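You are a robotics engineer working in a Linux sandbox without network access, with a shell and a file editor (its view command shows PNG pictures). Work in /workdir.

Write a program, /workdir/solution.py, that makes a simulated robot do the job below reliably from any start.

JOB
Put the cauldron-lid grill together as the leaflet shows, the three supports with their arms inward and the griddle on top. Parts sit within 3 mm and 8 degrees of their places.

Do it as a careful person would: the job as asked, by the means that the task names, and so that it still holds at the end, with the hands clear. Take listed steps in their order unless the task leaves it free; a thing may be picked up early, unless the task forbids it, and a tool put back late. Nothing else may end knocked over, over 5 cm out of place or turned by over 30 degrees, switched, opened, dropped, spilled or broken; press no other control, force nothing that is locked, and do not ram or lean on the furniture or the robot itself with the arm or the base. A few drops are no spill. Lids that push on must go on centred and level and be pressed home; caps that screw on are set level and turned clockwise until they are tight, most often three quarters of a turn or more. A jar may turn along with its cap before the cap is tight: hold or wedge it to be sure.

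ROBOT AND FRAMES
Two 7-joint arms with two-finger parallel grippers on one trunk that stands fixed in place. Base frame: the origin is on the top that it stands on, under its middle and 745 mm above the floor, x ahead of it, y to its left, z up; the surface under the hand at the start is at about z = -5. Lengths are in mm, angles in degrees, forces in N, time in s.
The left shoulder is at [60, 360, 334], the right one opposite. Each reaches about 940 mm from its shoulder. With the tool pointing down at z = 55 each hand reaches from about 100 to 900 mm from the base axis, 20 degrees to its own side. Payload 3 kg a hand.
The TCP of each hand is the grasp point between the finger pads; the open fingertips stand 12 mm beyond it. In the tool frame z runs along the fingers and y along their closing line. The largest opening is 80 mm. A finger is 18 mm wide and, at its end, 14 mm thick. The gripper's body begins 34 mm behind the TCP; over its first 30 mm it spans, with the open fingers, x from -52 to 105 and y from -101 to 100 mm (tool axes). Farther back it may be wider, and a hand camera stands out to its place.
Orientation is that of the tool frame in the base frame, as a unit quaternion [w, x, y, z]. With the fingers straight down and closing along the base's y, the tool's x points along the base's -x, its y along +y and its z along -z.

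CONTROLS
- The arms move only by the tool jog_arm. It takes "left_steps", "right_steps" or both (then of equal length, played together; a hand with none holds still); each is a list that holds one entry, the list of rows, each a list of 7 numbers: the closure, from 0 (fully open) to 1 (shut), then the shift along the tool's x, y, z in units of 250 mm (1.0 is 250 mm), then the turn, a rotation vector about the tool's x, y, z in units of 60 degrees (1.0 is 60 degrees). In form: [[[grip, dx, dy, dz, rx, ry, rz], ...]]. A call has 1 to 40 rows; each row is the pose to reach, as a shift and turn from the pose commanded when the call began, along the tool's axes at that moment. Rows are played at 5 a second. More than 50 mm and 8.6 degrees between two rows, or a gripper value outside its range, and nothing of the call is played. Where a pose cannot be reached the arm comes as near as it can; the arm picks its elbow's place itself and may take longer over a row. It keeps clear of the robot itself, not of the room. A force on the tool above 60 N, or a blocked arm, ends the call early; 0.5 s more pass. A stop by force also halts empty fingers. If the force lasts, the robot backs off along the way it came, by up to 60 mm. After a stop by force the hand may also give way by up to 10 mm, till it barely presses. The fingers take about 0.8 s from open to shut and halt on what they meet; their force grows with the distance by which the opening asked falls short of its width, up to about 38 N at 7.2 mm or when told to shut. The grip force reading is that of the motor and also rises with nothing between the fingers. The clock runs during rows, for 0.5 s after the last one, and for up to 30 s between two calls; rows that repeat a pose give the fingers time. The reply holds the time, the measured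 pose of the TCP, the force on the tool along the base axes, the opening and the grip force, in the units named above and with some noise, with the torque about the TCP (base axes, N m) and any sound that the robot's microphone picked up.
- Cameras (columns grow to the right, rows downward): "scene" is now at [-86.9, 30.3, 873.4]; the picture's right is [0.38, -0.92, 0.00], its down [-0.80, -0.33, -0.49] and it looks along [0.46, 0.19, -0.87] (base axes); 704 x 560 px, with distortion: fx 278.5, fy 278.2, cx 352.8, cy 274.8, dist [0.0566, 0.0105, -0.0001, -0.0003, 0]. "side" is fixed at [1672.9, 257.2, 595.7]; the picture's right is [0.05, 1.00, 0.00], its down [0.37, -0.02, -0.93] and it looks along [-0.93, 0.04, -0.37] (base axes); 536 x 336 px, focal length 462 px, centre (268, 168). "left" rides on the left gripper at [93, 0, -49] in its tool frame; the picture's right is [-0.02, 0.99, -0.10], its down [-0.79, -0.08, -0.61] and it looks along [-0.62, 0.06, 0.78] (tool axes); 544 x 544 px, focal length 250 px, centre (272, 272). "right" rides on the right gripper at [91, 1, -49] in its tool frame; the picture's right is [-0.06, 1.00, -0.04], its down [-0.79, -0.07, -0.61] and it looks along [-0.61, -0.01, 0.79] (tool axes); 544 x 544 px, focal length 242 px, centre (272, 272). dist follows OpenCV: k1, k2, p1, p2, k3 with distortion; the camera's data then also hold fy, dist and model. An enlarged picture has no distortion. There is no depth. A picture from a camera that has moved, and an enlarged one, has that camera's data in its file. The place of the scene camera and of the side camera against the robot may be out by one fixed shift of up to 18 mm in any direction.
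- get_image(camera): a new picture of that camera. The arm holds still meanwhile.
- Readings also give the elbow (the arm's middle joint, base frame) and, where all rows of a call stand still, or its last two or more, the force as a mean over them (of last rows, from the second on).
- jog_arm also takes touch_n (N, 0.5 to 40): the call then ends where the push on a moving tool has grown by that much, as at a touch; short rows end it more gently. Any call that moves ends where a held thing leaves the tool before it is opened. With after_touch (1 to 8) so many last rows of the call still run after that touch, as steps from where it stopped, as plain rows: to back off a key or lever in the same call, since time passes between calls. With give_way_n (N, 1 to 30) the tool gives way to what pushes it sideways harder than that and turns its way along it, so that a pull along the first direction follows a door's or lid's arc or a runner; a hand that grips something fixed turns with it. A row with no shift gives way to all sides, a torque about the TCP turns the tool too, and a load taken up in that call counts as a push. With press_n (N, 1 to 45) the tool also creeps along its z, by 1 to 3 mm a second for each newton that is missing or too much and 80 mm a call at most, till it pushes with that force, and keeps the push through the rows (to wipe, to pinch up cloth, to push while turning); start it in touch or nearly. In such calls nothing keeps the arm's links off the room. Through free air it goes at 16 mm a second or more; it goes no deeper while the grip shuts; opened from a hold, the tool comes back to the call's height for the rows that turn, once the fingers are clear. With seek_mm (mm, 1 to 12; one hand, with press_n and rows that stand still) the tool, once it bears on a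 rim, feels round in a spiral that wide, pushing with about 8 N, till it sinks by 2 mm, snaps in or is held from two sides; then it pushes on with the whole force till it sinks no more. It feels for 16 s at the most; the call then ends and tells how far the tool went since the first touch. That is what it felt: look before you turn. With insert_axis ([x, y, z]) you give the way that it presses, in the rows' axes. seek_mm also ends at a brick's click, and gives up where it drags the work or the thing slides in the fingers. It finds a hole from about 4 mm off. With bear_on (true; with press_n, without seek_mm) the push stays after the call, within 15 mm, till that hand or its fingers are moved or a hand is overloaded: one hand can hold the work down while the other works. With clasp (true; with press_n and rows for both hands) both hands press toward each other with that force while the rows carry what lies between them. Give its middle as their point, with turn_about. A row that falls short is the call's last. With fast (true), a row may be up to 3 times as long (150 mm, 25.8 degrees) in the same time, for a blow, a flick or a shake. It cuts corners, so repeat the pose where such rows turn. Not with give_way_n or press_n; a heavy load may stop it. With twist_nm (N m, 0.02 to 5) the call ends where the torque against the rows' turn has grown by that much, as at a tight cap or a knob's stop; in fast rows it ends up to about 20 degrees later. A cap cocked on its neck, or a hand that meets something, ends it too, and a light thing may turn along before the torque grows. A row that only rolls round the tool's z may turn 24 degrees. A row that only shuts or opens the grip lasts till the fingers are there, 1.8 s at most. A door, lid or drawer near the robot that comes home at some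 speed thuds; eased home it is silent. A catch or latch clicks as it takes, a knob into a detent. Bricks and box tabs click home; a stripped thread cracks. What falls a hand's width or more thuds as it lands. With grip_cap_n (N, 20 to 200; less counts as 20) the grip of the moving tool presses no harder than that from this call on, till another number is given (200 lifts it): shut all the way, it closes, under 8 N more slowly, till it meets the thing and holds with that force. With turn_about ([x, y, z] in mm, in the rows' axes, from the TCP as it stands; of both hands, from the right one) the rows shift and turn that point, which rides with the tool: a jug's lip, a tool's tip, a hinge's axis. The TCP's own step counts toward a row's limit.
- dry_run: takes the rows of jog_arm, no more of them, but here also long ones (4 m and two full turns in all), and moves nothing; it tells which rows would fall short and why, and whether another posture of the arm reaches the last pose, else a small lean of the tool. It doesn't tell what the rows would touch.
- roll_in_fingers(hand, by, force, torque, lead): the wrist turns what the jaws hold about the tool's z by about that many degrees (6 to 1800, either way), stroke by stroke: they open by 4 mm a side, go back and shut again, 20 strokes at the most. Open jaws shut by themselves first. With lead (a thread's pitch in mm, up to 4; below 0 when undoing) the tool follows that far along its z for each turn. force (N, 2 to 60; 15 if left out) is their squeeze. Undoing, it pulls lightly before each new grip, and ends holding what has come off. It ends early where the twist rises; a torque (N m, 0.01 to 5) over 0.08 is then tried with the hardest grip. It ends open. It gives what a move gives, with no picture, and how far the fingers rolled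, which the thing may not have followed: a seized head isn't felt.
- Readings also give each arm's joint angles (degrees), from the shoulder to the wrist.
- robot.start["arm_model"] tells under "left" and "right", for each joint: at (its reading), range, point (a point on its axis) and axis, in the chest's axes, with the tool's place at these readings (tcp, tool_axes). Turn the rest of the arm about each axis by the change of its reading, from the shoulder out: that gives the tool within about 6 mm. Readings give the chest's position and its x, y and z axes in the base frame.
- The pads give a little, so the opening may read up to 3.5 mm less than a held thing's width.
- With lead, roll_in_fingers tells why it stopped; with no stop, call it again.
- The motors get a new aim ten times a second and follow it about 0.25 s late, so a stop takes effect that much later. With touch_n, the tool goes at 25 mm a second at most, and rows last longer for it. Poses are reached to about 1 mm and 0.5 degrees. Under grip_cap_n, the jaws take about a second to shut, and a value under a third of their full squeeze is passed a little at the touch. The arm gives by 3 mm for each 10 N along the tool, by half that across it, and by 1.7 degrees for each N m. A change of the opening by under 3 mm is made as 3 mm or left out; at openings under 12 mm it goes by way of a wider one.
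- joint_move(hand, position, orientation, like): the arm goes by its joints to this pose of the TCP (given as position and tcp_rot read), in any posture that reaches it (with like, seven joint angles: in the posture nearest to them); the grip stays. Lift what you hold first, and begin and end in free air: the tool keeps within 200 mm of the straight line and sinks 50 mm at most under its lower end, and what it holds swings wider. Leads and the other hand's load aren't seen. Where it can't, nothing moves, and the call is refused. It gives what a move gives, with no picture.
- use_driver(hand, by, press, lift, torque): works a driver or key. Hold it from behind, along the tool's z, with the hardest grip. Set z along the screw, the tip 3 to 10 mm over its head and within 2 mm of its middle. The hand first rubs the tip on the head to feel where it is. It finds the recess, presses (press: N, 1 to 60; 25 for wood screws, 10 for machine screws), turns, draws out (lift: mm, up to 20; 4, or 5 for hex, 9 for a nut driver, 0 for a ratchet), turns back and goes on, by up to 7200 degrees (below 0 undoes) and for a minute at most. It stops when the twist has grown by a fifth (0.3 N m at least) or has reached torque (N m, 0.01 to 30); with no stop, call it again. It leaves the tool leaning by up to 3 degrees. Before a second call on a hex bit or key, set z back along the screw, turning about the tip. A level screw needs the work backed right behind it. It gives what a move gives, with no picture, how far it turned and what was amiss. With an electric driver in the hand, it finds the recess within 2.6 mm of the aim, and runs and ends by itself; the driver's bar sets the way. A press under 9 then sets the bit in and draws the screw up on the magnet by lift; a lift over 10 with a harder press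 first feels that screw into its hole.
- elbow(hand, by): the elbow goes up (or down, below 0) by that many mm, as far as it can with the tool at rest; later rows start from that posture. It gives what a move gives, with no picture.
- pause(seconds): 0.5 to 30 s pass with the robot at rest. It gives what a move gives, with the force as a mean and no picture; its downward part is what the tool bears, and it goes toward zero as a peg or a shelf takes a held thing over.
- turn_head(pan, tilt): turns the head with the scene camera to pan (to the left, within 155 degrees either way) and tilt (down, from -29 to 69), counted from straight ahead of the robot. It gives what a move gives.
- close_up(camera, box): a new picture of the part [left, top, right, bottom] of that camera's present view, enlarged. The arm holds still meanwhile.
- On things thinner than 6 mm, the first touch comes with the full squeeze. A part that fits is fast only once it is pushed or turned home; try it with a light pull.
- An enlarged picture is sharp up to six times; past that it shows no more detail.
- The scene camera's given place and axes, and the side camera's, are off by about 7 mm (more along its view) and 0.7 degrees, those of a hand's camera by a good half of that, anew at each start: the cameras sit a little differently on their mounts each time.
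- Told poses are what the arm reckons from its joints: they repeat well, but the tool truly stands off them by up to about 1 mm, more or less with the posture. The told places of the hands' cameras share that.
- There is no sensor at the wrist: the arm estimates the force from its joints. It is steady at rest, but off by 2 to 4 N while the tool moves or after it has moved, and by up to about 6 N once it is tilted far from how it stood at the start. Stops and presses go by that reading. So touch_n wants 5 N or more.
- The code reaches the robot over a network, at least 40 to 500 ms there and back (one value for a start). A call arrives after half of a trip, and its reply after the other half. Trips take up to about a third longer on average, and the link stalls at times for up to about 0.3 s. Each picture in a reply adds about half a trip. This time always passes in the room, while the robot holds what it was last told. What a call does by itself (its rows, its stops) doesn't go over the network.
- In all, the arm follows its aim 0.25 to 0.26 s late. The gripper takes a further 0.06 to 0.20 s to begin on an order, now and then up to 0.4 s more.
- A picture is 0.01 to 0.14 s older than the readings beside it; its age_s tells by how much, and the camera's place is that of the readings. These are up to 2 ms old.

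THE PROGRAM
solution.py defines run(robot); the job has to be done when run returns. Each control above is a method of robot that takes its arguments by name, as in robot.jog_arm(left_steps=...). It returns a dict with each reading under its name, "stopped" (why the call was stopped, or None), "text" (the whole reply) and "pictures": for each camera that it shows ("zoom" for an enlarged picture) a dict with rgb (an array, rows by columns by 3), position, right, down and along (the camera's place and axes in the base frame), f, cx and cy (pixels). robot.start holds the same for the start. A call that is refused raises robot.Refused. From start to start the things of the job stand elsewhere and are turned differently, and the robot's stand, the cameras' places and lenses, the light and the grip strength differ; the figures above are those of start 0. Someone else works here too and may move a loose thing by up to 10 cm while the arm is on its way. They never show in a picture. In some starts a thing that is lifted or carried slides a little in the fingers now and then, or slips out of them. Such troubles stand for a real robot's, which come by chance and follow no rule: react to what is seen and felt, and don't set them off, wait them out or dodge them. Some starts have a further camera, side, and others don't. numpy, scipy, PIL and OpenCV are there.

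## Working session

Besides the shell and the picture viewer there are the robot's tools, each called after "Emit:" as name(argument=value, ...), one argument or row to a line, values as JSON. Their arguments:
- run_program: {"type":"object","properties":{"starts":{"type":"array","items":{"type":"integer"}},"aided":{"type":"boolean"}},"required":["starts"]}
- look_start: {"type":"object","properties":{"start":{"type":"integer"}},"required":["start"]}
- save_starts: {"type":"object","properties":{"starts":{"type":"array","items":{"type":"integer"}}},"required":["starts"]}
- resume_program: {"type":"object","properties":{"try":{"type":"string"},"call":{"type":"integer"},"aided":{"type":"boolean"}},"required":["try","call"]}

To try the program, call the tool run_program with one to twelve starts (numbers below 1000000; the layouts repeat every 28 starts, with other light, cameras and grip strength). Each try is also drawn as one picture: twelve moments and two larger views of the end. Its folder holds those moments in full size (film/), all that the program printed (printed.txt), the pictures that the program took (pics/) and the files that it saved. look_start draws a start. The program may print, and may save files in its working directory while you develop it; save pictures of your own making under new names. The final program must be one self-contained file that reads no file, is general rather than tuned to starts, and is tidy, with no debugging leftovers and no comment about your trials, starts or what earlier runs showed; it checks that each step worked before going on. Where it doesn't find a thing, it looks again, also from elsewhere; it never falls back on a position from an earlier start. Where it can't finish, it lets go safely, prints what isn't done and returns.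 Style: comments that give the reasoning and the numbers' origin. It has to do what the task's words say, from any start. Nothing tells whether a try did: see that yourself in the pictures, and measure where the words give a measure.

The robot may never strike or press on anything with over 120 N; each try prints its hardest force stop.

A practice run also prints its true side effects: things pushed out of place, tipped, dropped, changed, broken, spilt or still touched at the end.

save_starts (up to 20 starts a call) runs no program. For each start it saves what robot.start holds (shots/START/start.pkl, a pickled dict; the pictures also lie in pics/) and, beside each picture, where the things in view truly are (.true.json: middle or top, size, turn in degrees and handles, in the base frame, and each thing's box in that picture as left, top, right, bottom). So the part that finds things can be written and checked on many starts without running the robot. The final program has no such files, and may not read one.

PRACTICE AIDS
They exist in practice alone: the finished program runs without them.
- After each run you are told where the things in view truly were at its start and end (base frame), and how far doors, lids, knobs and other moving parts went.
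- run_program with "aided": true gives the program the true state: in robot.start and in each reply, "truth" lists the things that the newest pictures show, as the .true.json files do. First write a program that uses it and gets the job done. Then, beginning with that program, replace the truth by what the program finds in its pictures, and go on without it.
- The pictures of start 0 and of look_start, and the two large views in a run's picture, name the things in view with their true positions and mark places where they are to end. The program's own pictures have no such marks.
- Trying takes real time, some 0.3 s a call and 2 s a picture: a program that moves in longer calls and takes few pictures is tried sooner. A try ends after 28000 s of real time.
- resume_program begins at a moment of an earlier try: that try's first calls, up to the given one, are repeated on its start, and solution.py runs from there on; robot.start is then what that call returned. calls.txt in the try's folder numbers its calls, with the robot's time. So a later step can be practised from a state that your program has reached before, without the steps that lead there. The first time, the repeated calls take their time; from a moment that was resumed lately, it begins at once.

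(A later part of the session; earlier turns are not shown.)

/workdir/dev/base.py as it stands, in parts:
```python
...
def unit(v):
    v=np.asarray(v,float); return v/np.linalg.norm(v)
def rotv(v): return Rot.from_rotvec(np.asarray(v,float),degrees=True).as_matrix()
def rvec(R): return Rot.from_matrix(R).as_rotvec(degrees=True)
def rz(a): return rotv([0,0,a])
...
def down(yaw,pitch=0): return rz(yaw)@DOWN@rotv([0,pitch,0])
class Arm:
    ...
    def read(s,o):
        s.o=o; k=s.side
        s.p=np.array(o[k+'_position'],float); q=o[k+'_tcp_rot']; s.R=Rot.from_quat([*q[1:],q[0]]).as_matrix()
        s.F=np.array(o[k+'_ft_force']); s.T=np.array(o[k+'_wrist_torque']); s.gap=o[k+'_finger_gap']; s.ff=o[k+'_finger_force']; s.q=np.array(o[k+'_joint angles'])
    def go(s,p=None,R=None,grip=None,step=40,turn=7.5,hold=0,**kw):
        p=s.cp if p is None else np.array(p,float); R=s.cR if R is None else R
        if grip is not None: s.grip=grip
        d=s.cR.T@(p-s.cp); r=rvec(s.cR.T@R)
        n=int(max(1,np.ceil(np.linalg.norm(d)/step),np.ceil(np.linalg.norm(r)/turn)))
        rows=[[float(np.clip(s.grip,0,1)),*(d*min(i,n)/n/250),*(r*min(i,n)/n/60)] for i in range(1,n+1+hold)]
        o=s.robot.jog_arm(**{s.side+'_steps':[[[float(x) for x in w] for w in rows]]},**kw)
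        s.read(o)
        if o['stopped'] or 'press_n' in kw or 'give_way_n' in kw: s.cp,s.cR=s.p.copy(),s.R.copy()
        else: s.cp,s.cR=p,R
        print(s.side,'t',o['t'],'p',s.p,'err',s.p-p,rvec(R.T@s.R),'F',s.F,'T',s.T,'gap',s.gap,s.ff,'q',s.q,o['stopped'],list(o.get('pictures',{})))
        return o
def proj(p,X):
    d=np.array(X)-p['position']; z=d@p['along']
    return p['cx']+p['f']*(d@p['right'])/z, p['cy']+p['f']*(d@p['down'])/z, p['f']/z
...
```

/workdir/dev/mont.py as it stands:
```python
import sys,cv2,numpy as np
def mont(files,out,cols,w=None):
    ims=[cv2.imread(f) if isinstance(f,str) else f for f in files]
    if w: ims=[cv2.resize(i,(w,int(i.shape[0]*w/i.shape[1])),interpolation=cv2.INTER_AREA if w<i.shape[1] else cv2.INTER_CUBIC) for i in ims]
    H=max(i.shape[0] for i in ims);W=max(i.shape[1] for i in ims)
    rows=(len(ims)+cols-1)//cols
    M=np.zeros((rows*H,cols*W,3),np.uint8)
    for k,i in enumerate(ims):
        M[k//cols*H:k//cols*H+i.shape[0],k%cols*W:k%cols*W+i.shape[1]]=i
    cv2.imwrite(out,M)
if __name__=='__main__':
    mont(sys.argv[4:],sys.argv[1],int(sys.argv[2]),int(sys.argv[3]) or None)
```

View /workdir/dev/m.png

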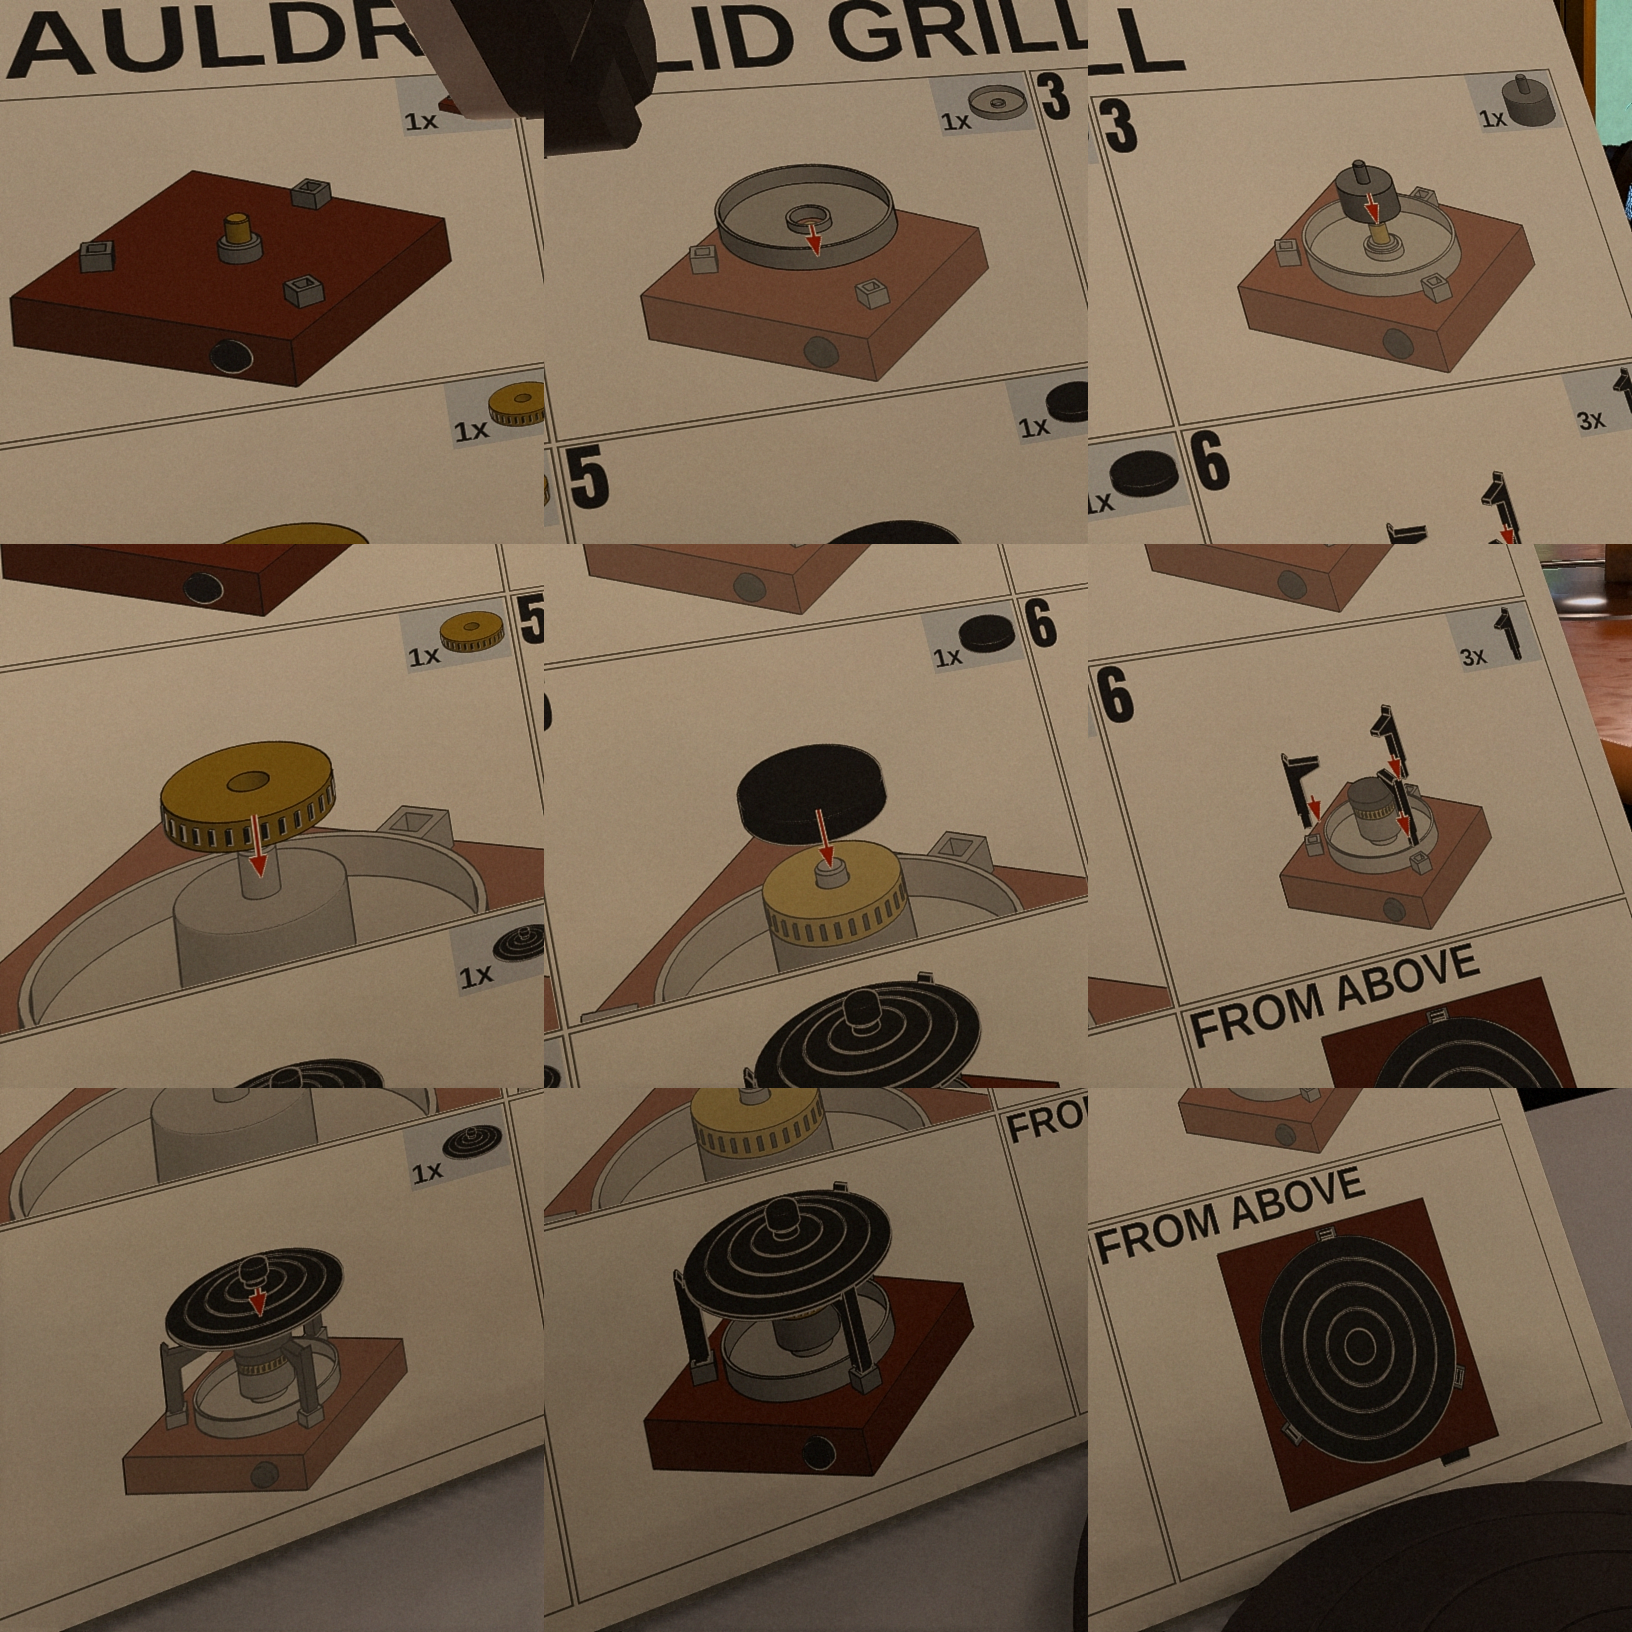

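```bash
cd /workdir; python3 - <<'E'
import sys; sys.path.insert(0,'dev')
from mont import *
from base import *
import json
ims=[]
for s in range(32):
    st=pickle.load(open(f'shots/{s}/start.pkl','rb'))
    T=json.load(open(f'shots/{s}/pics/000_side.true.json'))['things']
    lf=[t for t in T if 'leaflet' in t['name']][0]
    c=np.array(lf['centre']); n=rz(lf['yaw'])@[0,1,0]; e=rz(lf['yaw'])@[1,0,0]; up=unit(n*170+[0,0,250])
    p=st['pictures']['side']
    src=np.float32([proj(p,c+e*a*220+up*b*170)[:2] for a,b in((-1,1),(1,1),(1,-1),(-1,-1))])
    H=cv2.getPerspectiveTransform(src,np.float32([[0,0],[220,0],[220,170],[0,170]]))
    ims.append(cv2.warpPerspective(p['rgb'][...,::-1],H,(220,170),flags=cv2.INTER_CUBIC))
mont(ims,'dev/m.png',8)
E
```

```text
(no output)
```

View /workdir/dev/m.png

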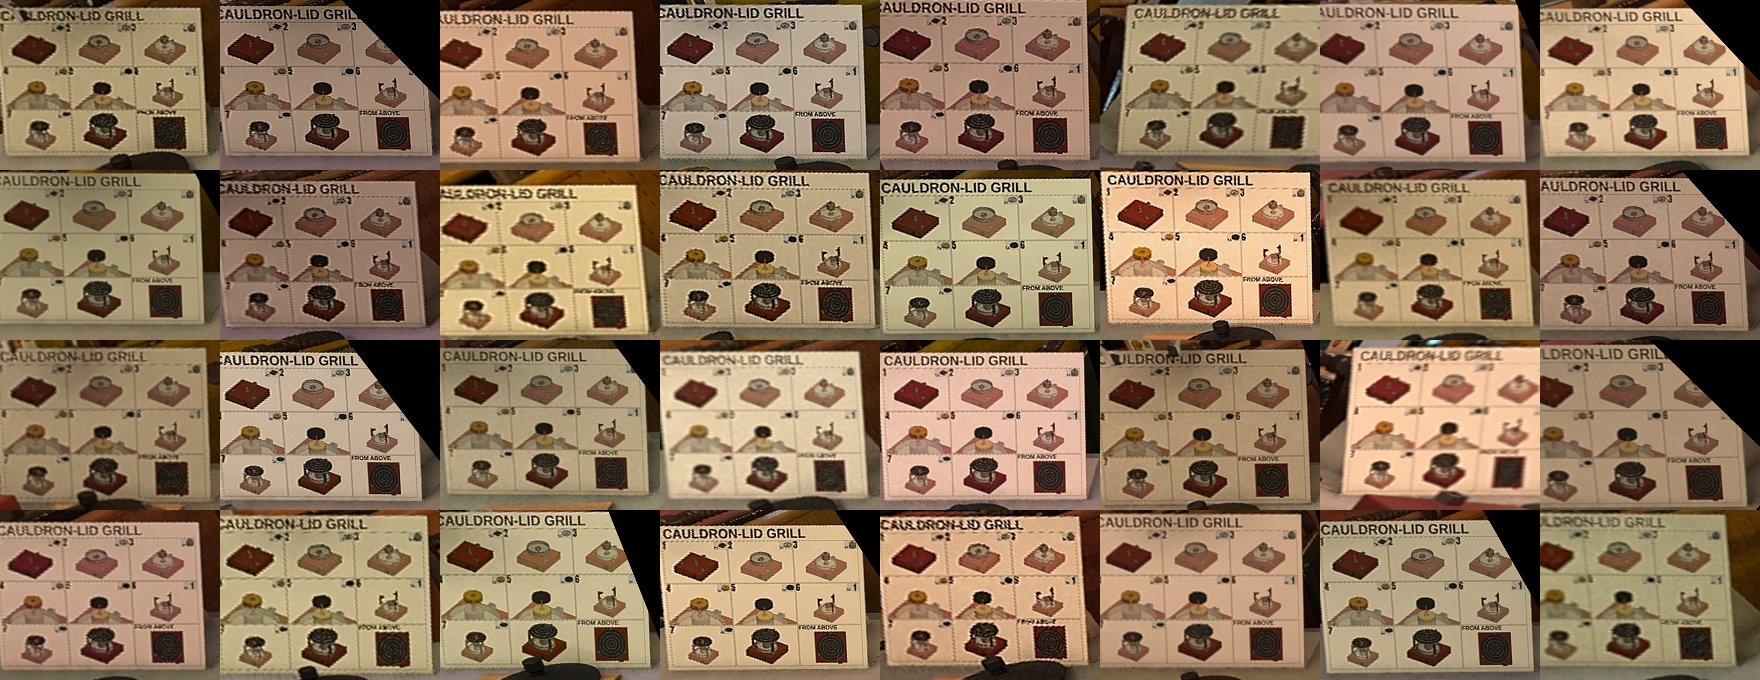

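```bash
cd /workdir
cat dev/base.py - > solution.py <<'E'
def run(robot):
    s=robot.start
    L,R=Arm(robot,'left'),Arm(robot,'right')
    T={}
    for t in s['truth']: T.setdefault(t['name'],[]).append(t)
    D=[]
    def mount(a):
        p=s['pictures'][a.side]
        return a.R.T@(p['position']-a.p), a.R.T@np.array([p['right'],p['down'],p['along']]).T, p['f']
    M={a.side:mount(a) for a in (L,R)}
    def shot(a,name,X,r):
        t,C,f=M[a.side]; C=a.R@C
        pic=dict(position=a.p+a.R@t,right=C[:,0],down=C[:,1],along=C[:,2],f=f,cx=272,cy=272)
        u,v,k=proj(pic,X); r=r*k
        o=robot.close_up(camera=a.side,box=[int(u-r),int(v-r),int(u+r),int(v+r)])
        if not D: print(o['text'],list(o))
        D.append(dict(name=name,side=a.side,p=a.p,R=a.R,q=a.q,gap=a.gap,pic=o['pictures']['zoom']))
    def view(a,name,X,r,yaw,pitch,dist,ang=25):
        Rt=down(yaw,pitch); t=M[a.side][0]
        d=Rt@[-np.sin(np.radians(ang)),0,np.cos(np.radians(ang))]
        p=np.array(X)-d*dist-Rt@t
        a.go(p,Rt,hold=2)
        shot(a,name,X,r)
    L.go([400,500,400]); R.go([400,-300,330])
    L.go([400,250,300])
    b=np.array(T['grill body'][0]['centre'])+[0,0,15]
    for yaw,pitch in ((-130,0),(-80,-25),(-30,15),(-30,-30),(20,0),(70,-20),(110,0)):
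        view(L,'body',b,150,yaw,pitch,260)
        shot(L,'pin',b+[0,0,10],45)
        for k in range(3):
            try: shot(L,'socket',b+rz(26+90+120*k)@[97,0,0],40)
            except robot.Refused as x: print(x)
    for n,r,d in (('burner head',45,200),('flame ring',45,200),('burner cap',45,200),('cauldron lid griddle',110,250)):
        c=T[n][0]['centre']
        for yaw,pitch in ((60,0),(90,-25),(140,-10),(170,10)):
            view(L,n,c,r,yaw,pitch,d)
    L.go([500,300,350],down(60))
    L.go([500,100,250],down(0))
    for g in (0,0.3,0.6,0.85,1):
        L.go(grip=g,hold=3); shot(L,'fingers',L.p,65 if g<0.5 else 40)
    L.go([400,450,450],grip=0)
    R.go([300,0,300])
    for n,r,d,i in (('drip pan',90,220,0),('lid support',100,250,1)):
        c=T[n][i]['centre']
        for yaw,pitch in ((30,0),(70,-10),(120,-30),(160,-10),(200,-30)):
            view(R,n,c,r,yaw,pitch,d)
    R.go([400,100,300],down(150))
    for yaw,pitch in ((170,0),(120,-25),(60,15),(60,-30),(0,0),(-50,-10)):
        view(R,'body',b,150,yaw,pitch,260)
    R.go([400,-400,330],down(0))
    pickle.dump(D,open('data.pkl','wb'))
    print(robot.dry_run(right_steps=[[[0,-1,0,0,0,0,0],[0,-3,0,0,0,0,0],[0,-1,0,0,0,0,2.5],[0,-1,0,0,0,0,4.5]]]))
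    robot.get_image(camera='scene')
E
```

```text
(no output)
```

Emit:
run_program(
  starts=[0],
  aided=true,
)

```text
start 0: the program crashed; ended at 60 s after 71 calls; force stops 0; side effects: none; picture: runs/005_start0/film.png
truly, at the start (base frame, mm): grill body middle [425.0, 184.0, 40.0], turned 26.0 degrees; drip pan middle [240.0, 50.0, 17.0], turned -163.0 degrees; burner head middle [590.0, 319.0, 31.0], turned -103.0 degrees; flame ring middle [688.0, 266.0, 12.0], turned 143.0 degrees; burner cap middle [777.0, 342.0, 11.0], turned 14.0 degrees; lid support middle [87.0, 114.0, 55.0], turned 128.0 degrees; lid support middle [132.0, 150.0, 55.0], turned 128.0 degrees; lid support middle [176.0, 185.0, 55.0], turned 128.0 degrees; cauldron lid griddle middle [593.0, 474.0, 32.0], turned 85.0 degrees; grill leaflet middle [395.0, 565.0, 121.0], turned 34.0 degrees; burner parts board middle [619.0, 360.0, 0.0], turned 34.0 degrees
truly, at the end (base frame, mm): grill body middle [425.0, 184.0, 40.0], turned 26.0 degrees; drip pan middle [240.0, 50.0, 17.0], turned -163.0 degrees; burner head middle [590.0, 319.0, 31.0], turned -103.0 degrees; flame ring middle [688.0, 266.0, 12.0], turned 143.0 degrees; burner cap middle [777.0, 342.0, 11.0], turned 14.0 degrees; lid support middle [87.0, 114.0, 55.0], turned 128.0 degrees; lid support middle [132.0, 150.0, 55.0], turned 128.0 degrees; lid support middle [176.0, 185.0, 55.0], turned 128.0 degrees; cauldron lid griddle middle [593.0, 474.0, 32.0], turned 85.0 degrees; burner parts board middle [619.0, 360.0, 0.0], turned 34.0 degrees; grill leaflet middle [395.0, 565.0, 121.0], turned 34.0 degrees
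58] [-16.97   1.51  11.45] F [-1.3  0.4  1.4] T [-0.08 -0.17  0.23] gap 80.0 0.0 q [-120.3  -81.8  103.3   81.4   66.8   89.4   30.2] None []
left t 45.9 p [684.6 187.5  68.7] err [ -4.4  -30.1  -65.03] [-9.17 -7.17 16.98] F [-0.1 -0.6  0. ] T [0.11 0.04 0.19] gap 80.0 0.1 q [-110.4  -84.5  106.5   80.6   46.9   80.2   73.5] None []
left t 48.4 p [705.1 222.2  77.4] err [  4.78 -34.76 -64.71] [ -2.58 -16.58  11.8 ] F [0.2 0.8 0.4] T [-0.02  0.11  0.17] gap 80.0 0.1 q [-125.7  -82.7  106.2   68.2   56.9   95.6  117.9] None []
left t 49.7 p [691.  230.2  81.8] err [ 32.54 -42.02 -57.67] [  0.86 -29.36  31.18] F [0.7 1.2 1.5] T [-0.06  0.08  0.22] gap 80.0 0.1 q [-117.2  -98.6   86.4   80.9   82.9  103.7  119. ] None []
left t 52.7 p [760.6 234.8  52.5] err [ -21.05 -113.26  -89.28] [-24.99  -4.78 -19.62] F [ 0.  -0.4 -0.4] T [0.18 0.06 0.07] gap 80.0 0.2 q [-151.1  -93.5   96.    27.2   73.7  106.2   80.4] None []
left t 53.6 p [760.3 233.4  51.5] err [-17.7  -60.2  -81.23] [-20.3   12.59  13.89] F [ 0.  -0.3 -0.6] T [0.16 0.01 0.07] gap 80.0 0.0 q [-152.1  -93.7   96.1   25.    73.1  106.4   82.4] None []
left t 54.6 p [759.  234.3  52.2] err [-30.32 -98.66 -88.91] [-11.14 -12.59  58.14] F [-0.1  0.5  0.2] T [0.05 0.1  0.03] gap 80.0 0.0 q [-154.5  -92.7  101.3   21.3   68.1  106.4   85.2] None []
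left t 56.8 p [749.3 277.5  56.6] err [  1.84 -70.72 -81.87] [-21.53 -21.52  52.33] F [ 0.3  0.1 -0.2] T [ 0.12 -0.06  0.06] gap 80.0 0.0 q [-140.2  -85.8  104.6   61.    78.    99.5   96.1] None []
left t 59.7 p [770.5 406.  105.7] err [ 183.41  -55.76 -102.39] [-18.23  15.58  18.82] F [-1.3  0.6 -0.5] T [0.15 0.06 0.17] gap 80.0 0.1 q [-163.2  -89.7   92.2   33.7   81.1  111.9   22.8] None []
Traceback (most recent call last):
  File "solution.py", line 71, in run
    view(L,n,c,r,yaw,pitch,d)
    ~~~~^^^^^^^^^^^^^^^^^^^^^
  File "solution.py", line 58, in view
    shot(a,name,X,r)
    ~~~~^^^^^^^^^^^^
  File "solution.py", line 50, in shot
    o=robot.close_up(camera=a.side,box=[int(u-r),int(v-r),int(u+r),int(v+r)])
Refused: -16 is not a number from 0 to 544
```

```bash
cd /workdir; sed -E 's/ F \[.*gap 80.0 0\..//' runs/005_start0/printed.txt | head -18; head -5 runs/005_start0/calls.txt | cut -c1-300
```

```text
left t 1.5 p [400.  499.9 400.1] err [ 0.  -0.1  0.1] [-0.11 -0.    0.  ] q [-26.7 -34.8   3.6 141.8   2.1  72.9 -24.4] None []
right t 4.9 p [ 400.8 -299.6  330.4] err [0.8 0.4 0.4] [0. 0. 0.] q [ 15.4 -36.7  -4.9 153.3  -3.3  63.3  12.9] None []
left t 7.0 p [399.9 250.  300.2] err [-0.1  0.   0.2] [-0.11 -0.    0.  ] q [-12.  -36.5  29.1 154.3  19.4  60.1   2.1] None []
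left t 11.6 p [435.4 198.3 240. ] err [-0.26  0.04 -0.16] [0.21 0.1  0.1 ] q [  12.4  -16.4   11.2  151.1    4.2   45.2 -109.9] None []
1.83 times; it has an f, cx and cy of its own ['stopped', 'text', '1.83 times; it has an f, cx and cy of its own', 'truth', 'pictures']
left t 14.8 p [407.3 276.7 215. ] err [-0.33 -0.06 -0.29] [ 0.05 -0.09 -0.07] q [   9.   -24.2   -2.   164.8   39.2   38.4 -103.9] None []
left t 18.3 p [451.3 168.3 238.4] err [ 0.17  0.54 -0.05] [-0.    0.1   0.03] q [ -4.9  -4.2  31.1 135.2   1.3  63.5  -4.8] None []
left t 20.8 p [355.3 223.  212.4] err [ 24.31 -14.12   5.94] [-0.14  9.52 -0.06] q [-17.8 -55.8  59.8 173.8  75.4  45.  -53.3] None []
left t 24.1 p [437.4 160.9 230.2] err [ 28.77 -16.08  -9.96] [-7.36  6.04 -0.  ] q [-56.9 -49.1  79.5 137.9  47.4  74.   11.2] None []
left t 27.3 p [423.8  93.7 208.1] err [ 25.23 -14.75 -14.81] [-8.67 -1.8   3.17] q [-53.4 -56.7  89.7 131.2  38.7  71.8  77.2] None []
left t 30.1 p [460.3 151.9 225.9] err [ 28.28 -15.73 -14.26] [-5.87 -7.38 -0.19] q [-63.3 -53.8  83.3 133.1  51.5  77.3  99.1] None []
left t 33.1 p [610.7 316.1 138. ] err [ 16.05  -8.96 -23.78] [-9.51 -0.06  0.03] q [-111.3  -48.8  111.3  116.7   47.2   62.4   34.9] None []
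left t 35.4 p [605.4 262.3 125.6] err [ 14.4   -8.3  -27.13] [-7.29 -4.64  3.44] q [-97.6 -68.5 105.8 111.9  41.4  66.6  77.8] None []
left t 37.9 p [618.7 301.4 135.1] err [ 16.38  -8.56 -26.01] [-1.46 -9.55  0.23] q [-109.2  -67.6  103.1  106.1   53.2   81.   114.3] None []
left t 39.5 p [591.8 310.8 137.9] err [ 31.34 -14.42 -20.57] [  2.41 -16.6   12.22] q [-99.8 -98.7  84.8 119.3  87.6  99.8 118.6] None []
left t 43.6 p [702.  238.6  81.2] err [  9.35 -33.46 -61.58] [-16.97   1.51  11.45] q [-120.3  -81.8  103.3   81.4   66.8   89.4   30.2] None []
left t 45.9 p [684.6 187.5  68.7] err [ -4.4  -30.1  -65.03] [-9.17 -7.17 16.98] q [-110.4  -84.5  106.5   80.6   46.9   80.2   73.5] None []
left t 48.4 p [705.1 222.2  77.4] err [  4.78 -34.76 -64.71] [ -2.58 -16.58  11.8 ] q [-125.7  -82.7  106.2   68.2   56.9   95.6  117.9] None []
1 1.5 s jog_arm
2 4.9 s jog_arm
3 7.0 s jog_arm
4 11.6 s jog_arm
5 11.7 s close_up
```

```bash
cd /workdir
python3 - <<'E'
s=open('dev/base.py').read()
s=s.replace("if o['stopped'] or 'press_n' in kw or 'give_way_n' in kw:","if o['stopped'] or 'press_n' in kw or 'give_way_n' in kw or np.linalg.norm(s.p-p)>2 or np.linalg.norm(rvec(R.T@s.R))>1:")
s+='''
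class Kin:
    def __init__(s,start,side):
        m=start['arm_model'][side]; c=np.array(start['chest position'])
        s.at=np.array(m['at']); s.lim=np.array(m['range']); s.pt=np.array(m['point'])+c
        s.ax=np.array([unit(a) for a in m['axis']]); s.tcp=np.array(m['tcp'])+c; s.R0=Rot.from_matrix(np.array(m['tool_axes']).T).as_matrix()
    def fk(s,q):
        n=len(q); R=np.tile(np.eye(3),(n,1,1)); t=np.zeros((n,3)); P=[];A=[]
        for j in range(7):
            P.append(R@s.pt[j]+t); A.append(R@s.ax[j])
            R=R@rotv(np.outer(q[:,j]-s.at[j],s.ax[j])); t=P[-1]-R@s.pt[j]
        return R@s.tcp+t,R@s.R0,np.stack(P,1),np.stack(A,1)
    def ik(s,p,R,q,it=40,bias=0.3):
        q=q.copy()
        for k in range(it):
            x,Q,P,A=s.fk(q)
            e=np.c_[(p-x)/300,np.radians(rvec(R@Q.transpose(0,2,1)))]
            J=np.concatenate([np.cross(A,x[:,None]-P)/300,A],2).transpose(0,2,1)
            Ji=J.transpose(0,2,1)@np.linalg.inv(J@J.transpose(0,2,1)+1e-3*np.eye(6))
            z=np.zeros_like(q); z[:,2]=-np.radians(q[:,2])*(bias if k<it-4 else 0)
            d=np.degrees(z+(Ji@(e-(J@z[...,None])[...,0])[...,None])[...,0])
            d*=np.minimum(1,25/np.maximum(abs(d).max(1),1e-9))[:,None]
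            q=np.clip(q+d,s.lim[:,0],s.lim[:,1]); q[:,3]=np.maximum(q[:,3],28)
        return q,np.linalg.norm(e,axis=1)*300
    def best(s,p,R):
        q=np.tile(s.at,(3,1)); q[:,6]=[-160,-45,70]
        q,e=s.ik(np.tile(p,(3,1)),np.tile(R,(3,1,1)),q)
        m=np.minimum(q-s.lim[:,0],s.lim[:,1]-q).min(1)-100*(e>0.5)
        k=m.argmax(); return q[k],m[k]
def jm(a,kin,p,R):
    q,m=kin.best(np.array(p,float),R)
    if m<3: print('no ik',p,m); return False
    w=Rot.from_matrix(R).as_quat()
    try: o=a.robot.joint_move(hand=a.side,position=[float(x) for x in p],orientation=[float(x) for x in (w[3],*w[:3])],like=[float(x) for x in q])
    except a.robot.Refused as x: print('refused',x); return False
    a.read(o); a.cp,a.cR=np.array(p,float),R
    print('JM',a.side,o['t'],'err',a.p-p,rvec(R.T@a.R),'q',a.q,'dq',abs(a.q-q).max().round(1),o['stopped'])
    return True
'''
open('dev/base.py','w').write(s)
t=open('solution.py').read(); t=t[t.index('def run(robot)'):]
t=t.replace("        a.go(p,Rt,hold=2)\n        shot(a,name,X,r)","        if not jm(a,K[a.side],p+[0,0,60],Rt): return False\n        a.go(p,Rt,hold=2)\n        shot(a,name,X,r)\n        if name=='body' and a is L:\n            shot(L,'pin',b+[0,0,10],45)\n            for k in range(3): shot(L,'socket',b+rz(26+90+120*k)@[97,0,0],40)\n        a.go(p+[0,0,60])")
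i=t.index("        shot(L,'pin',b+[0,0,10],45)\n        for k in range(3):\n"); j=t.index("    for n,r,d in (('burner head'")
t=t[:i]+t[j:]
t=t.replace("    D=[]\n","    D=[]; K={k:Kin(s,k) for k in ('left','right')}\n")
t=t.replace("box=[int(u-r),int(v-r),int(u+r),int(v+r)])\n        if not D: print(o['text'],list(o))","box=[int(np.clip(w,0,544)) for w in (min(u-r,500),min(v-r,500),max(u+r,44),max(v+r,44))])")
t=t.replace("((60,0),(90,-25),(140,-10),(170,10))","((60,0),(100,-25),(170,-10),(0,-20))")
t=t.replace("L.go([500,300,350],down(60))\n    L.go([500,100,250],down(0))","jm(L,K['left'],[500,100,250],down(0))")
t=t.replace("    R.go([400,100,300],down(150))\n","").replace("R.go([400,-400,330],down(0))","jm(R,K['right'],[400,-400,330],down(0))")
t=t.replace("('lid support',100,250,1)","('lid support',100,280,1)")
open('solution.py','w').write(s+t)
E
```

```text
(no output)
```

Emit:
run_program(
  starts=[0],
  aided=true,
)

```text
start 0: the program ran to its end; ended at 204 s after 156 calls; force stops 0; side effects: none; picture: runs/006_start0/film.png
truly, at the start (base frame, mm): grill body middle [425.0, 184.0, 40.0], turned 26.0 degrees; drip pan middle [240.0, 50.0, 17.0], turned -163.0 degrees; burner head middle [590.0, 319.0, 31.0], turned -103.0 degrees; flame ring middle [688.0, 266.0, 12.0], turned 143.0 degrees; burner cap middle [777.0, 342.0, 11.0], turned 14.0 degrees; lid support middle [87.0, 114.0, 55.0], turned 128.0 degrees; lid support middle [132.0, 150.0, 55.0], turned 128.0 degrees; lid support middle [176.0, 185.0, 55.0], turned 128.0 degrees; cauldron lid griddle middle [593.0, 474.0, 32.0], turned 85.0 degrees; grill leaflet middle [395.0, 565.0, 121.0], turned 34.0 degrees; burner parts board middle [619.0, 360.0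, 0.0], turned 34.0 degrees
truly, at the end (base frame, mm): grill body middle [425.0, 184.0, 40.0], turned 26.0 degrees; drip pan middle [240.0, 50.0, 17.0], turned -163.0 degrees; burner head middle [590.0, 319.0, 31.0], turned -103.0 degrees; flame ring middle [688.0, 266.0, 12.0], turned 143.0 degrees; burner cap middle [777.0, 342.0, 11.0], turned 14.0 degrees; lid support middle [87.0, 114.0, 55.0], turned 128.0 degrees; lid support middle [132.0, 150.0, 55.0], turned 128.0 degrees; lid support middle [176.0, 185.0, 55.0], turned 128.0 degrees; cauldron lid griddle middle [593.0, 474.0, 32.0], turned 85.0 degrees; grill leaflet middle [395.0, 565.0, 121.0], turned 34.0 degrees
0.6] T [ 0.07 -0.16 -0.03] gap 80.0 0.0 q [ 51.1  -3.    5.3 144.5  11.9   8.8 -14.8] None []
JM right 198.7 err [ 0.38  0.7  -0.34] [ 0.   -0.11  0.23] q [59.4 18.1 -2.3 98.8  0.8 63.  57.1] dq 2.3 None
right t 200.1 p [407.7 182.1 241.2] err [ 0.28 -0.1  -0.34] [-0.11 -0.11  0.11] F [-1.2 -1.2  3.4] T [ 0.08 -0.19 -0.07] gap 80.0 0.1 q [ 59.   21.5  -1.9 103.1   0.8  55.3  56.9] None []
right t 201.2 p [407.1 182.3 300.9] err [-0.32  0.1  -0.64] [-0.11 -0.11  0.11] F [-1.9 -1.7  0.5] T [ 0.13 -0.2  -0.06] gap 80.0 0.0 q [58.8 18.  -1.6 99.1  0.5 62.8 57.2] None []
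no ik [391.67 220.92 295.65] 2.7153859021864264
JM right 204.1 err [ 0.1 -0.3  0.1] [ 0.   -0.23  0.  ] q [ -5.9 -37.4  -0.8 154.1  -0.5  63.2  -6.4] dq 0.4 None
{'stopped': None, 'text': 'right hand would fall short: row 2, 3, 4 (row 2: the arm is stretched; short by 313.0 mm and 0.0 degrees; another posture of the arm reaches the last pose)', 'right hand would fall short': 'row 2, 3, 4 (row 2: the arm is stretched; short by 313.0 mm and 0.0 degrees; another posture of the arm reaches the last pose)', 'truth': [{'name': 'grill body', 'centre': [425.0, 184.0, 40.0], 'size': [206.0, 214.0, 90.0], 'yaw': 26.0, 'tilt': 0, 'foot_top_z': [-5.0, 85.0]}, {'name': 'drip pan', 'centre': [240.0, 50.0, 17.0], 'size': [148.0, 145.0, 23.0], 'yaw': -163.0, 'tilt': 0, 'foot_top_z': [6.0, 28.0]}, {'name': 'burner head', 'centre': [590.0, 319.0, 31.0], 'size': [56.0, 56.0, 52.0], 'yaw': -103.0, 'tilt': 0, 'foot_top_z': [5.0, 57.0]}, {'name': 'flame ring', 'centre': [688.0, 266.0, 12.0], 'size': [56.0, 56.0, 13.0], 'yaw': 143.0, 'tilt': 0, 'foot_top_z': [5.0, 19.0]}, {'name': 'burner cap', 'centre': [777.0, 342.0, 11.0], 'size': [59.0, 59.0, 14.0], 'yaw': 14.0, 'tilt': 19, 'foot_top_z': [-8.0, 30.0]}, {'name': 'lid support', 'centre': [87.0, 114.0, 55.0], 'size': [45.0, 12.0, 101.0], 'yaw': 128.0, 'tilt': 3, 'foot_top_z': [4.0, 107.0]}, {'name': 'lid support', 'centre': [132.0, 150.0, 55.0], 'size': [45.0, 12.0, 101.0], 'yaw': 128.0, 'tilt': 3, 'foot_top_z': [4.0, 107.0]}, {'name': 'lid support', 'centre': [176.0, 185.0, 55.0], 'size': [45.0, 12.0, 101.0], 'yaw': 128.0, 'tilt': 3, 'foot_top_z': [4.0, 107.0]}, {'name': 'cauldron lid griddle', 'centre': [593.0, 474.0, 32.0], 'size': [184.0, 184.0, 54.0], 'yaw': 85.0, 'tilt': 0, 'foot_top_z': [5.0, 59.0]}, {'name': 'grill leaflet', 'centre':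 [395.0, 565.0, 121.0], 'size': [399.0, 183.0, 252.0], 'yaw': 34.0, 'tilt': 0, 'foot_top_z': [-5.0, 248.0]}], 'pictures': {}}
```

```bash
cd /workdir; ls runs/006_start0; grep -E "JM|no ik|refused" runs/006_start0/printed.txt | cut -c1-150 | head -12; grep -E "no ik|refused" runs/006_start0/printed.txt; python3 - <<'E'
import sys; sys.path.insert(0,'dev')
from mont import *
import pickle
D=pickle.load(open('runs/006_start0/data.pkl','rb'))
print([(i,d['name']) for i,d in enumerate(D)])
sel=[]
for n,ks in (('body',[0]),('pin',[2]),('socket',[0,7]),('burner head',[0]),('flame ring',[0]),('burner cap',[0]),('cauldron lid griddle',[0]),('fingers',[0,2,4]),('drip pan',[0]),('lid support',[0,1,2])):
    x=[d for d in D if d['name']==n]
    sel+=[x[k]['pic']['rgb'][...,::-1] for k in ks]
mont(sel,'dev/m.png',5,380)
E
```

```text
calls.txt
data.pkl
film
film.png
pics
printed.txt
solution.py
JM left 10.3 err [ 0.14 -0.16  0.24] [-0.16 -0.2   0.46] q [  21.9  -22.     1.3  146.6    0.9   55.3 -107.8] dq 1.0 None
JM left 14.9 err [-0.13  0.44  0.11] [ 0.02  0.09 -0.14] q [  5.8 -32.8  -1.  161.8  31.9  49.  -95.8] dq 1.3 None
JM left 20.9 err [-0.03 -0.46  0.05] [ 0.12  0.08 -0.06] q [ 25.5  -8.2   1.  130.7  -0.7  72.5  -3.1] dq 0.9 None
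no ik [330.99 237.12 266.46] -100.0
JM left 25.8 err [ 0.07 -0.08 -0.66] [ 0.11  0.02 -0.15] q [ 24.5 -24.9   3.1 149.3   1.7  55.5  46.6] dq 1.1 None
no ik [398.57 108.45 282.91] -100.0
no ik [432.02 167.63 300.16] -100.0
JM left 30.5 err [0.15 0.44 0.12] [-0.21  0.14  0.1 ] q [  9.    6.3  -5.3 128.1   0.8  45.8  63. ] dq 5.5 None
no ik [599.39 271.51 212.73] -100.0
JM left 39.7 err [-0.19  0.46 -0.31] [ 0.15 -0.15  0.01] q [   0.9   12.6    4.   117.6   -2.2   59.9 -183.9] dq 4.0 None
JM left 47.5 err [-0.19  0.4   0.12] [-0.21  0.08  0.15] q [  7.9  -4.1  -3.7 150.3  -7.6  14.1  11.1] dq 3.7 None
JM left 52.1 err [-0.05 -0.46  0.22] [-0.1  -0.06 -0.1 ] q [  9.2  23.6  -1.4 105.8   0.7  50.7  67.7] dq 1.5 None
no ik [330.99 237.12 266.46] -100.0
no ik [398.57 108.45 282.91] -100.0
no ik [432.02 167.63 300.16] -100.0
no ik [599.39 271.51 212.73] -100.0
no ik [697.39 218.51 193.73] -100.0
no ik [786.39 294.51 192.73] -100.0
no ik [609.04 388.79 245.87] -100.0
refused it found no way there; nothing moved
no ik [391.67 220.92 295.65] 2.7153859021864264
[(0, 'body'), (1, 'pin'), (2, 'socket'), (3, 'socket'), (4, 'socket'), (5, 'body'), (6, 'pin'), (7, 'socket'), (8, 'socket'), (9, 'socket'), (10, 'body'), (11, 'pin'), (12, 'socket'), (13, 'socket'), (14, 'socket'), (15, 'body'), (16, 'pin'), (17, 'socket'), (18, 'socket'), (19, 'socket'), (20, 'burner head'), (21, 'burner head'), (22, 'burner head'), (23, 'flame ring'), (24, 'flame ring'), (25, 'flame ring'), (26, 'burner cap'), (27, 'burner cap'), (28, 'burner cap'), (29, 'cauldron lid griddle'), (30, 'cauldron lid griddle'), (31, 'cauldron lid griddle'), (32, 'fingers'), (33, 'fingers'), (34, 'fingers'), (35, 'fingers'), (36, 'fingers'), (37, 'drip pan'), (38, 'drip pan'), (39, 'drip pan'), (40, 'drip pan'), (41, 'drip pan'),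 (42, 'lid support'), (43, 'lid support'), (44, 'lid support'), (45, 'lid support'), (46, 'body'), (47, 'body'), (48, 'body'), (49, 'body'), (50, 'body')]
```

View /workdir/dev/m.png

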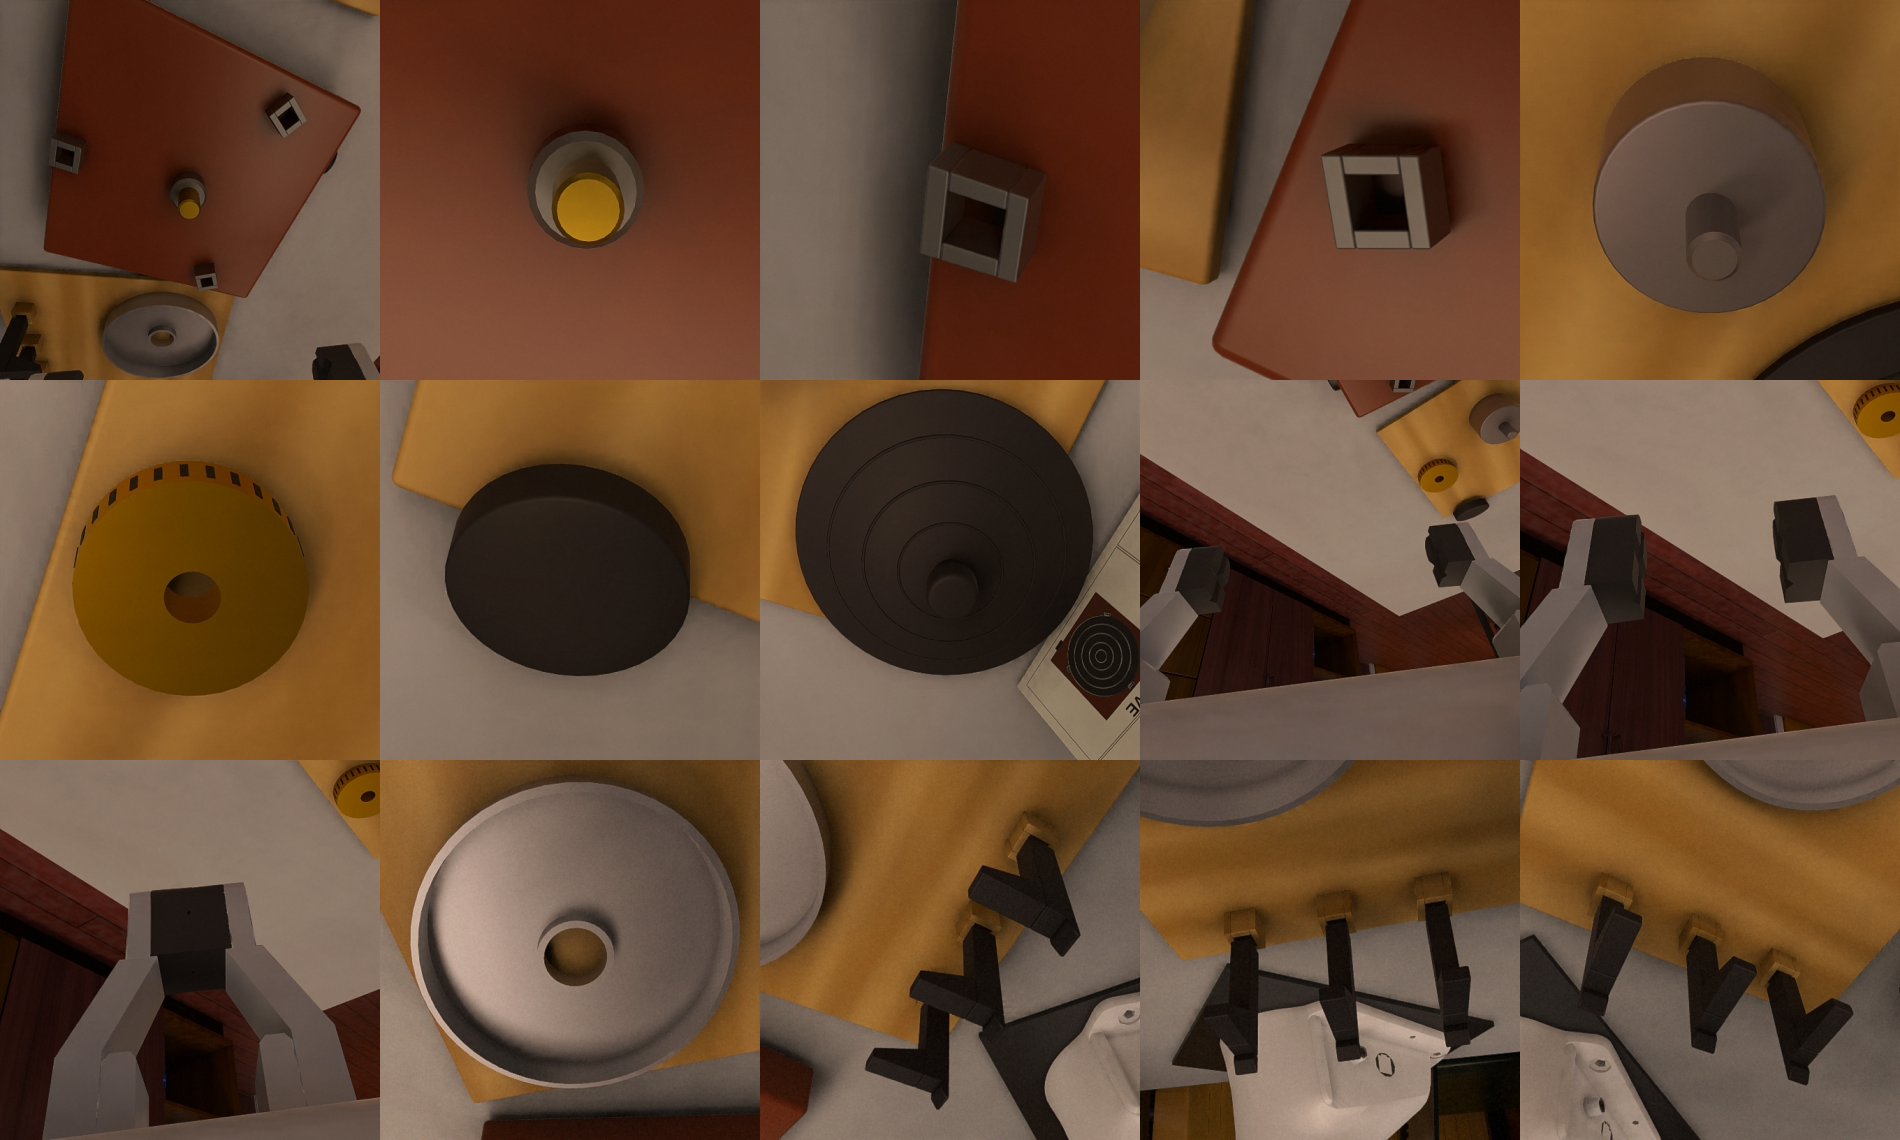

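```bash
cd /workdir
cat dev/base.py - > solution.py <<'E'
def run(robot):
    s=robot.start
    L,R=Arm(robot,'left'),Arm(robot,'right')
    T={}
    for t in s['truth']: T.setdefault(t['name'],[]).append(t)
    D=[]; K={k:Kin(s,k) for k in ('left','right')}
    def mount(a):
        p=s['pictures'][a.side]
        return a.R.T@(p['position']-a.p), a.R.T@np.array([p['right'],p['down'],p['along']]).T, p['f']
    M={a.side:mount(a) for a in (L,R)}
    def shot(a,name,X,r,h):
        t,C,f=M[a.side]; C=a.R@C
        pic=dict(position=a.p+a.R@t,right=C[:,0],down=C[:,1],along=C[:,2],f=f,cx=272,cy=272)
        u,v,k=proj(pic,X); r=r*k
        o=robot.close_up(camera=a.side,box=[int(np.clip(w,0,544)) for w in (min(u-r,500),min(v-r,500),max(u+r,44),max(v+r,44))])
        D.append(dict(name=name,side=a.side,p=a.p,R=a.R,q=a.q,gap=a.gap,pic=o['pictures']['zoom'],hp=h.p,hR=h.R,hgap=h.gap,truth=o['truth']))
        pickle.dump(D,open('data.pkl','wb'))
    def campose(a,X,yaw,pitch,dist,ang=30):
        Rt=down(yaw,pitch); t=M[a.side][0]
        d=Rt@[-np.sin(np.radians(ang)),0,np.cos(np.radians(ang))]
        jm(a,K[a.side],np.array(X)-d*dist-Rt@t,Rt)
    def show(a,b,name,g,Rg,opening,r,dz,sg):
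        up=-Rg[:,2]; g=np.array(g,float)
        jm(a,K[a.side],g+[0,0,220],Rg); a.go(g+up*50,grip=1-opening/80,hold=3)
        a.go(g,step=10,touch_n=8); print('reached',a.p)
        if a.o['stopped']: g=a.p+up*1; a.go(g)
        a.go(grip=1); a.go(g+up*40,step=10,hold=2); shot(a,name+' held',a.p+a.R[:,2]*dz,r*1.3,a)
        a.go(g+[0,0,220]); a.go(X+[0,0,dz],down(0),hold=2); shot(b,name,X,r,a)
        a.go(R=down(sg*75),hold=2); shot(b,name,X,r,a)
        if 'supp' in name:
            shot(b,name,X-[0,0,40],25,a); a.go(R=down(0),hold=2); shot(b,name,X-[0,0,40],25,a);  shot(b,name,X+[0,0,40],35,a)
        a.go(X+[0,0,50],rotv([-sg*35,0,0])@down(0),hold=2); shot(b,name,a.p+a.R[:,2]*dz,r,a)
        a.go(X+[0,0,dz],down(0))
        a.go(g+[0,0,220],Rg); a.go(g+up*30); a.go(g,step=10,touch_n=8); a.go(grip=1-opening/80); a.go(g+up*50); a.go(g+[0,0,220])
    X=np.array([520,0,300.])
    L.go([400,500,400]); R.go([500,-300,330]); L.go([500,300,300])
    campose(R,X,90,-60,260)
    show(L,R,'head',[590,319,27],down(34),80,45,-4,1)
    show(L,R,'ring',[688,266,18.5],down(34),80,45,6,1)
    Rg=down(34,19)
    show(L,R,'cap',np.array([777,342,11])-Rg[:,2]*7,Rg,80,45,6,1)
    show(L,R,'griddle',[593,474,53],down(-20),60,100,20,1)
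    R.go([400,-350,350])
    campose(L,X,-90,-60,260)
    show(R,L,'pan',[240,50,22],down(40),60,85,5,-1)
    d=rz(128)@[1,0,0]
    show(R,L,'support',np.array([176,185,90])+d*12,down(128),32,65,35,-1)
E
```

```text
(no output)
```

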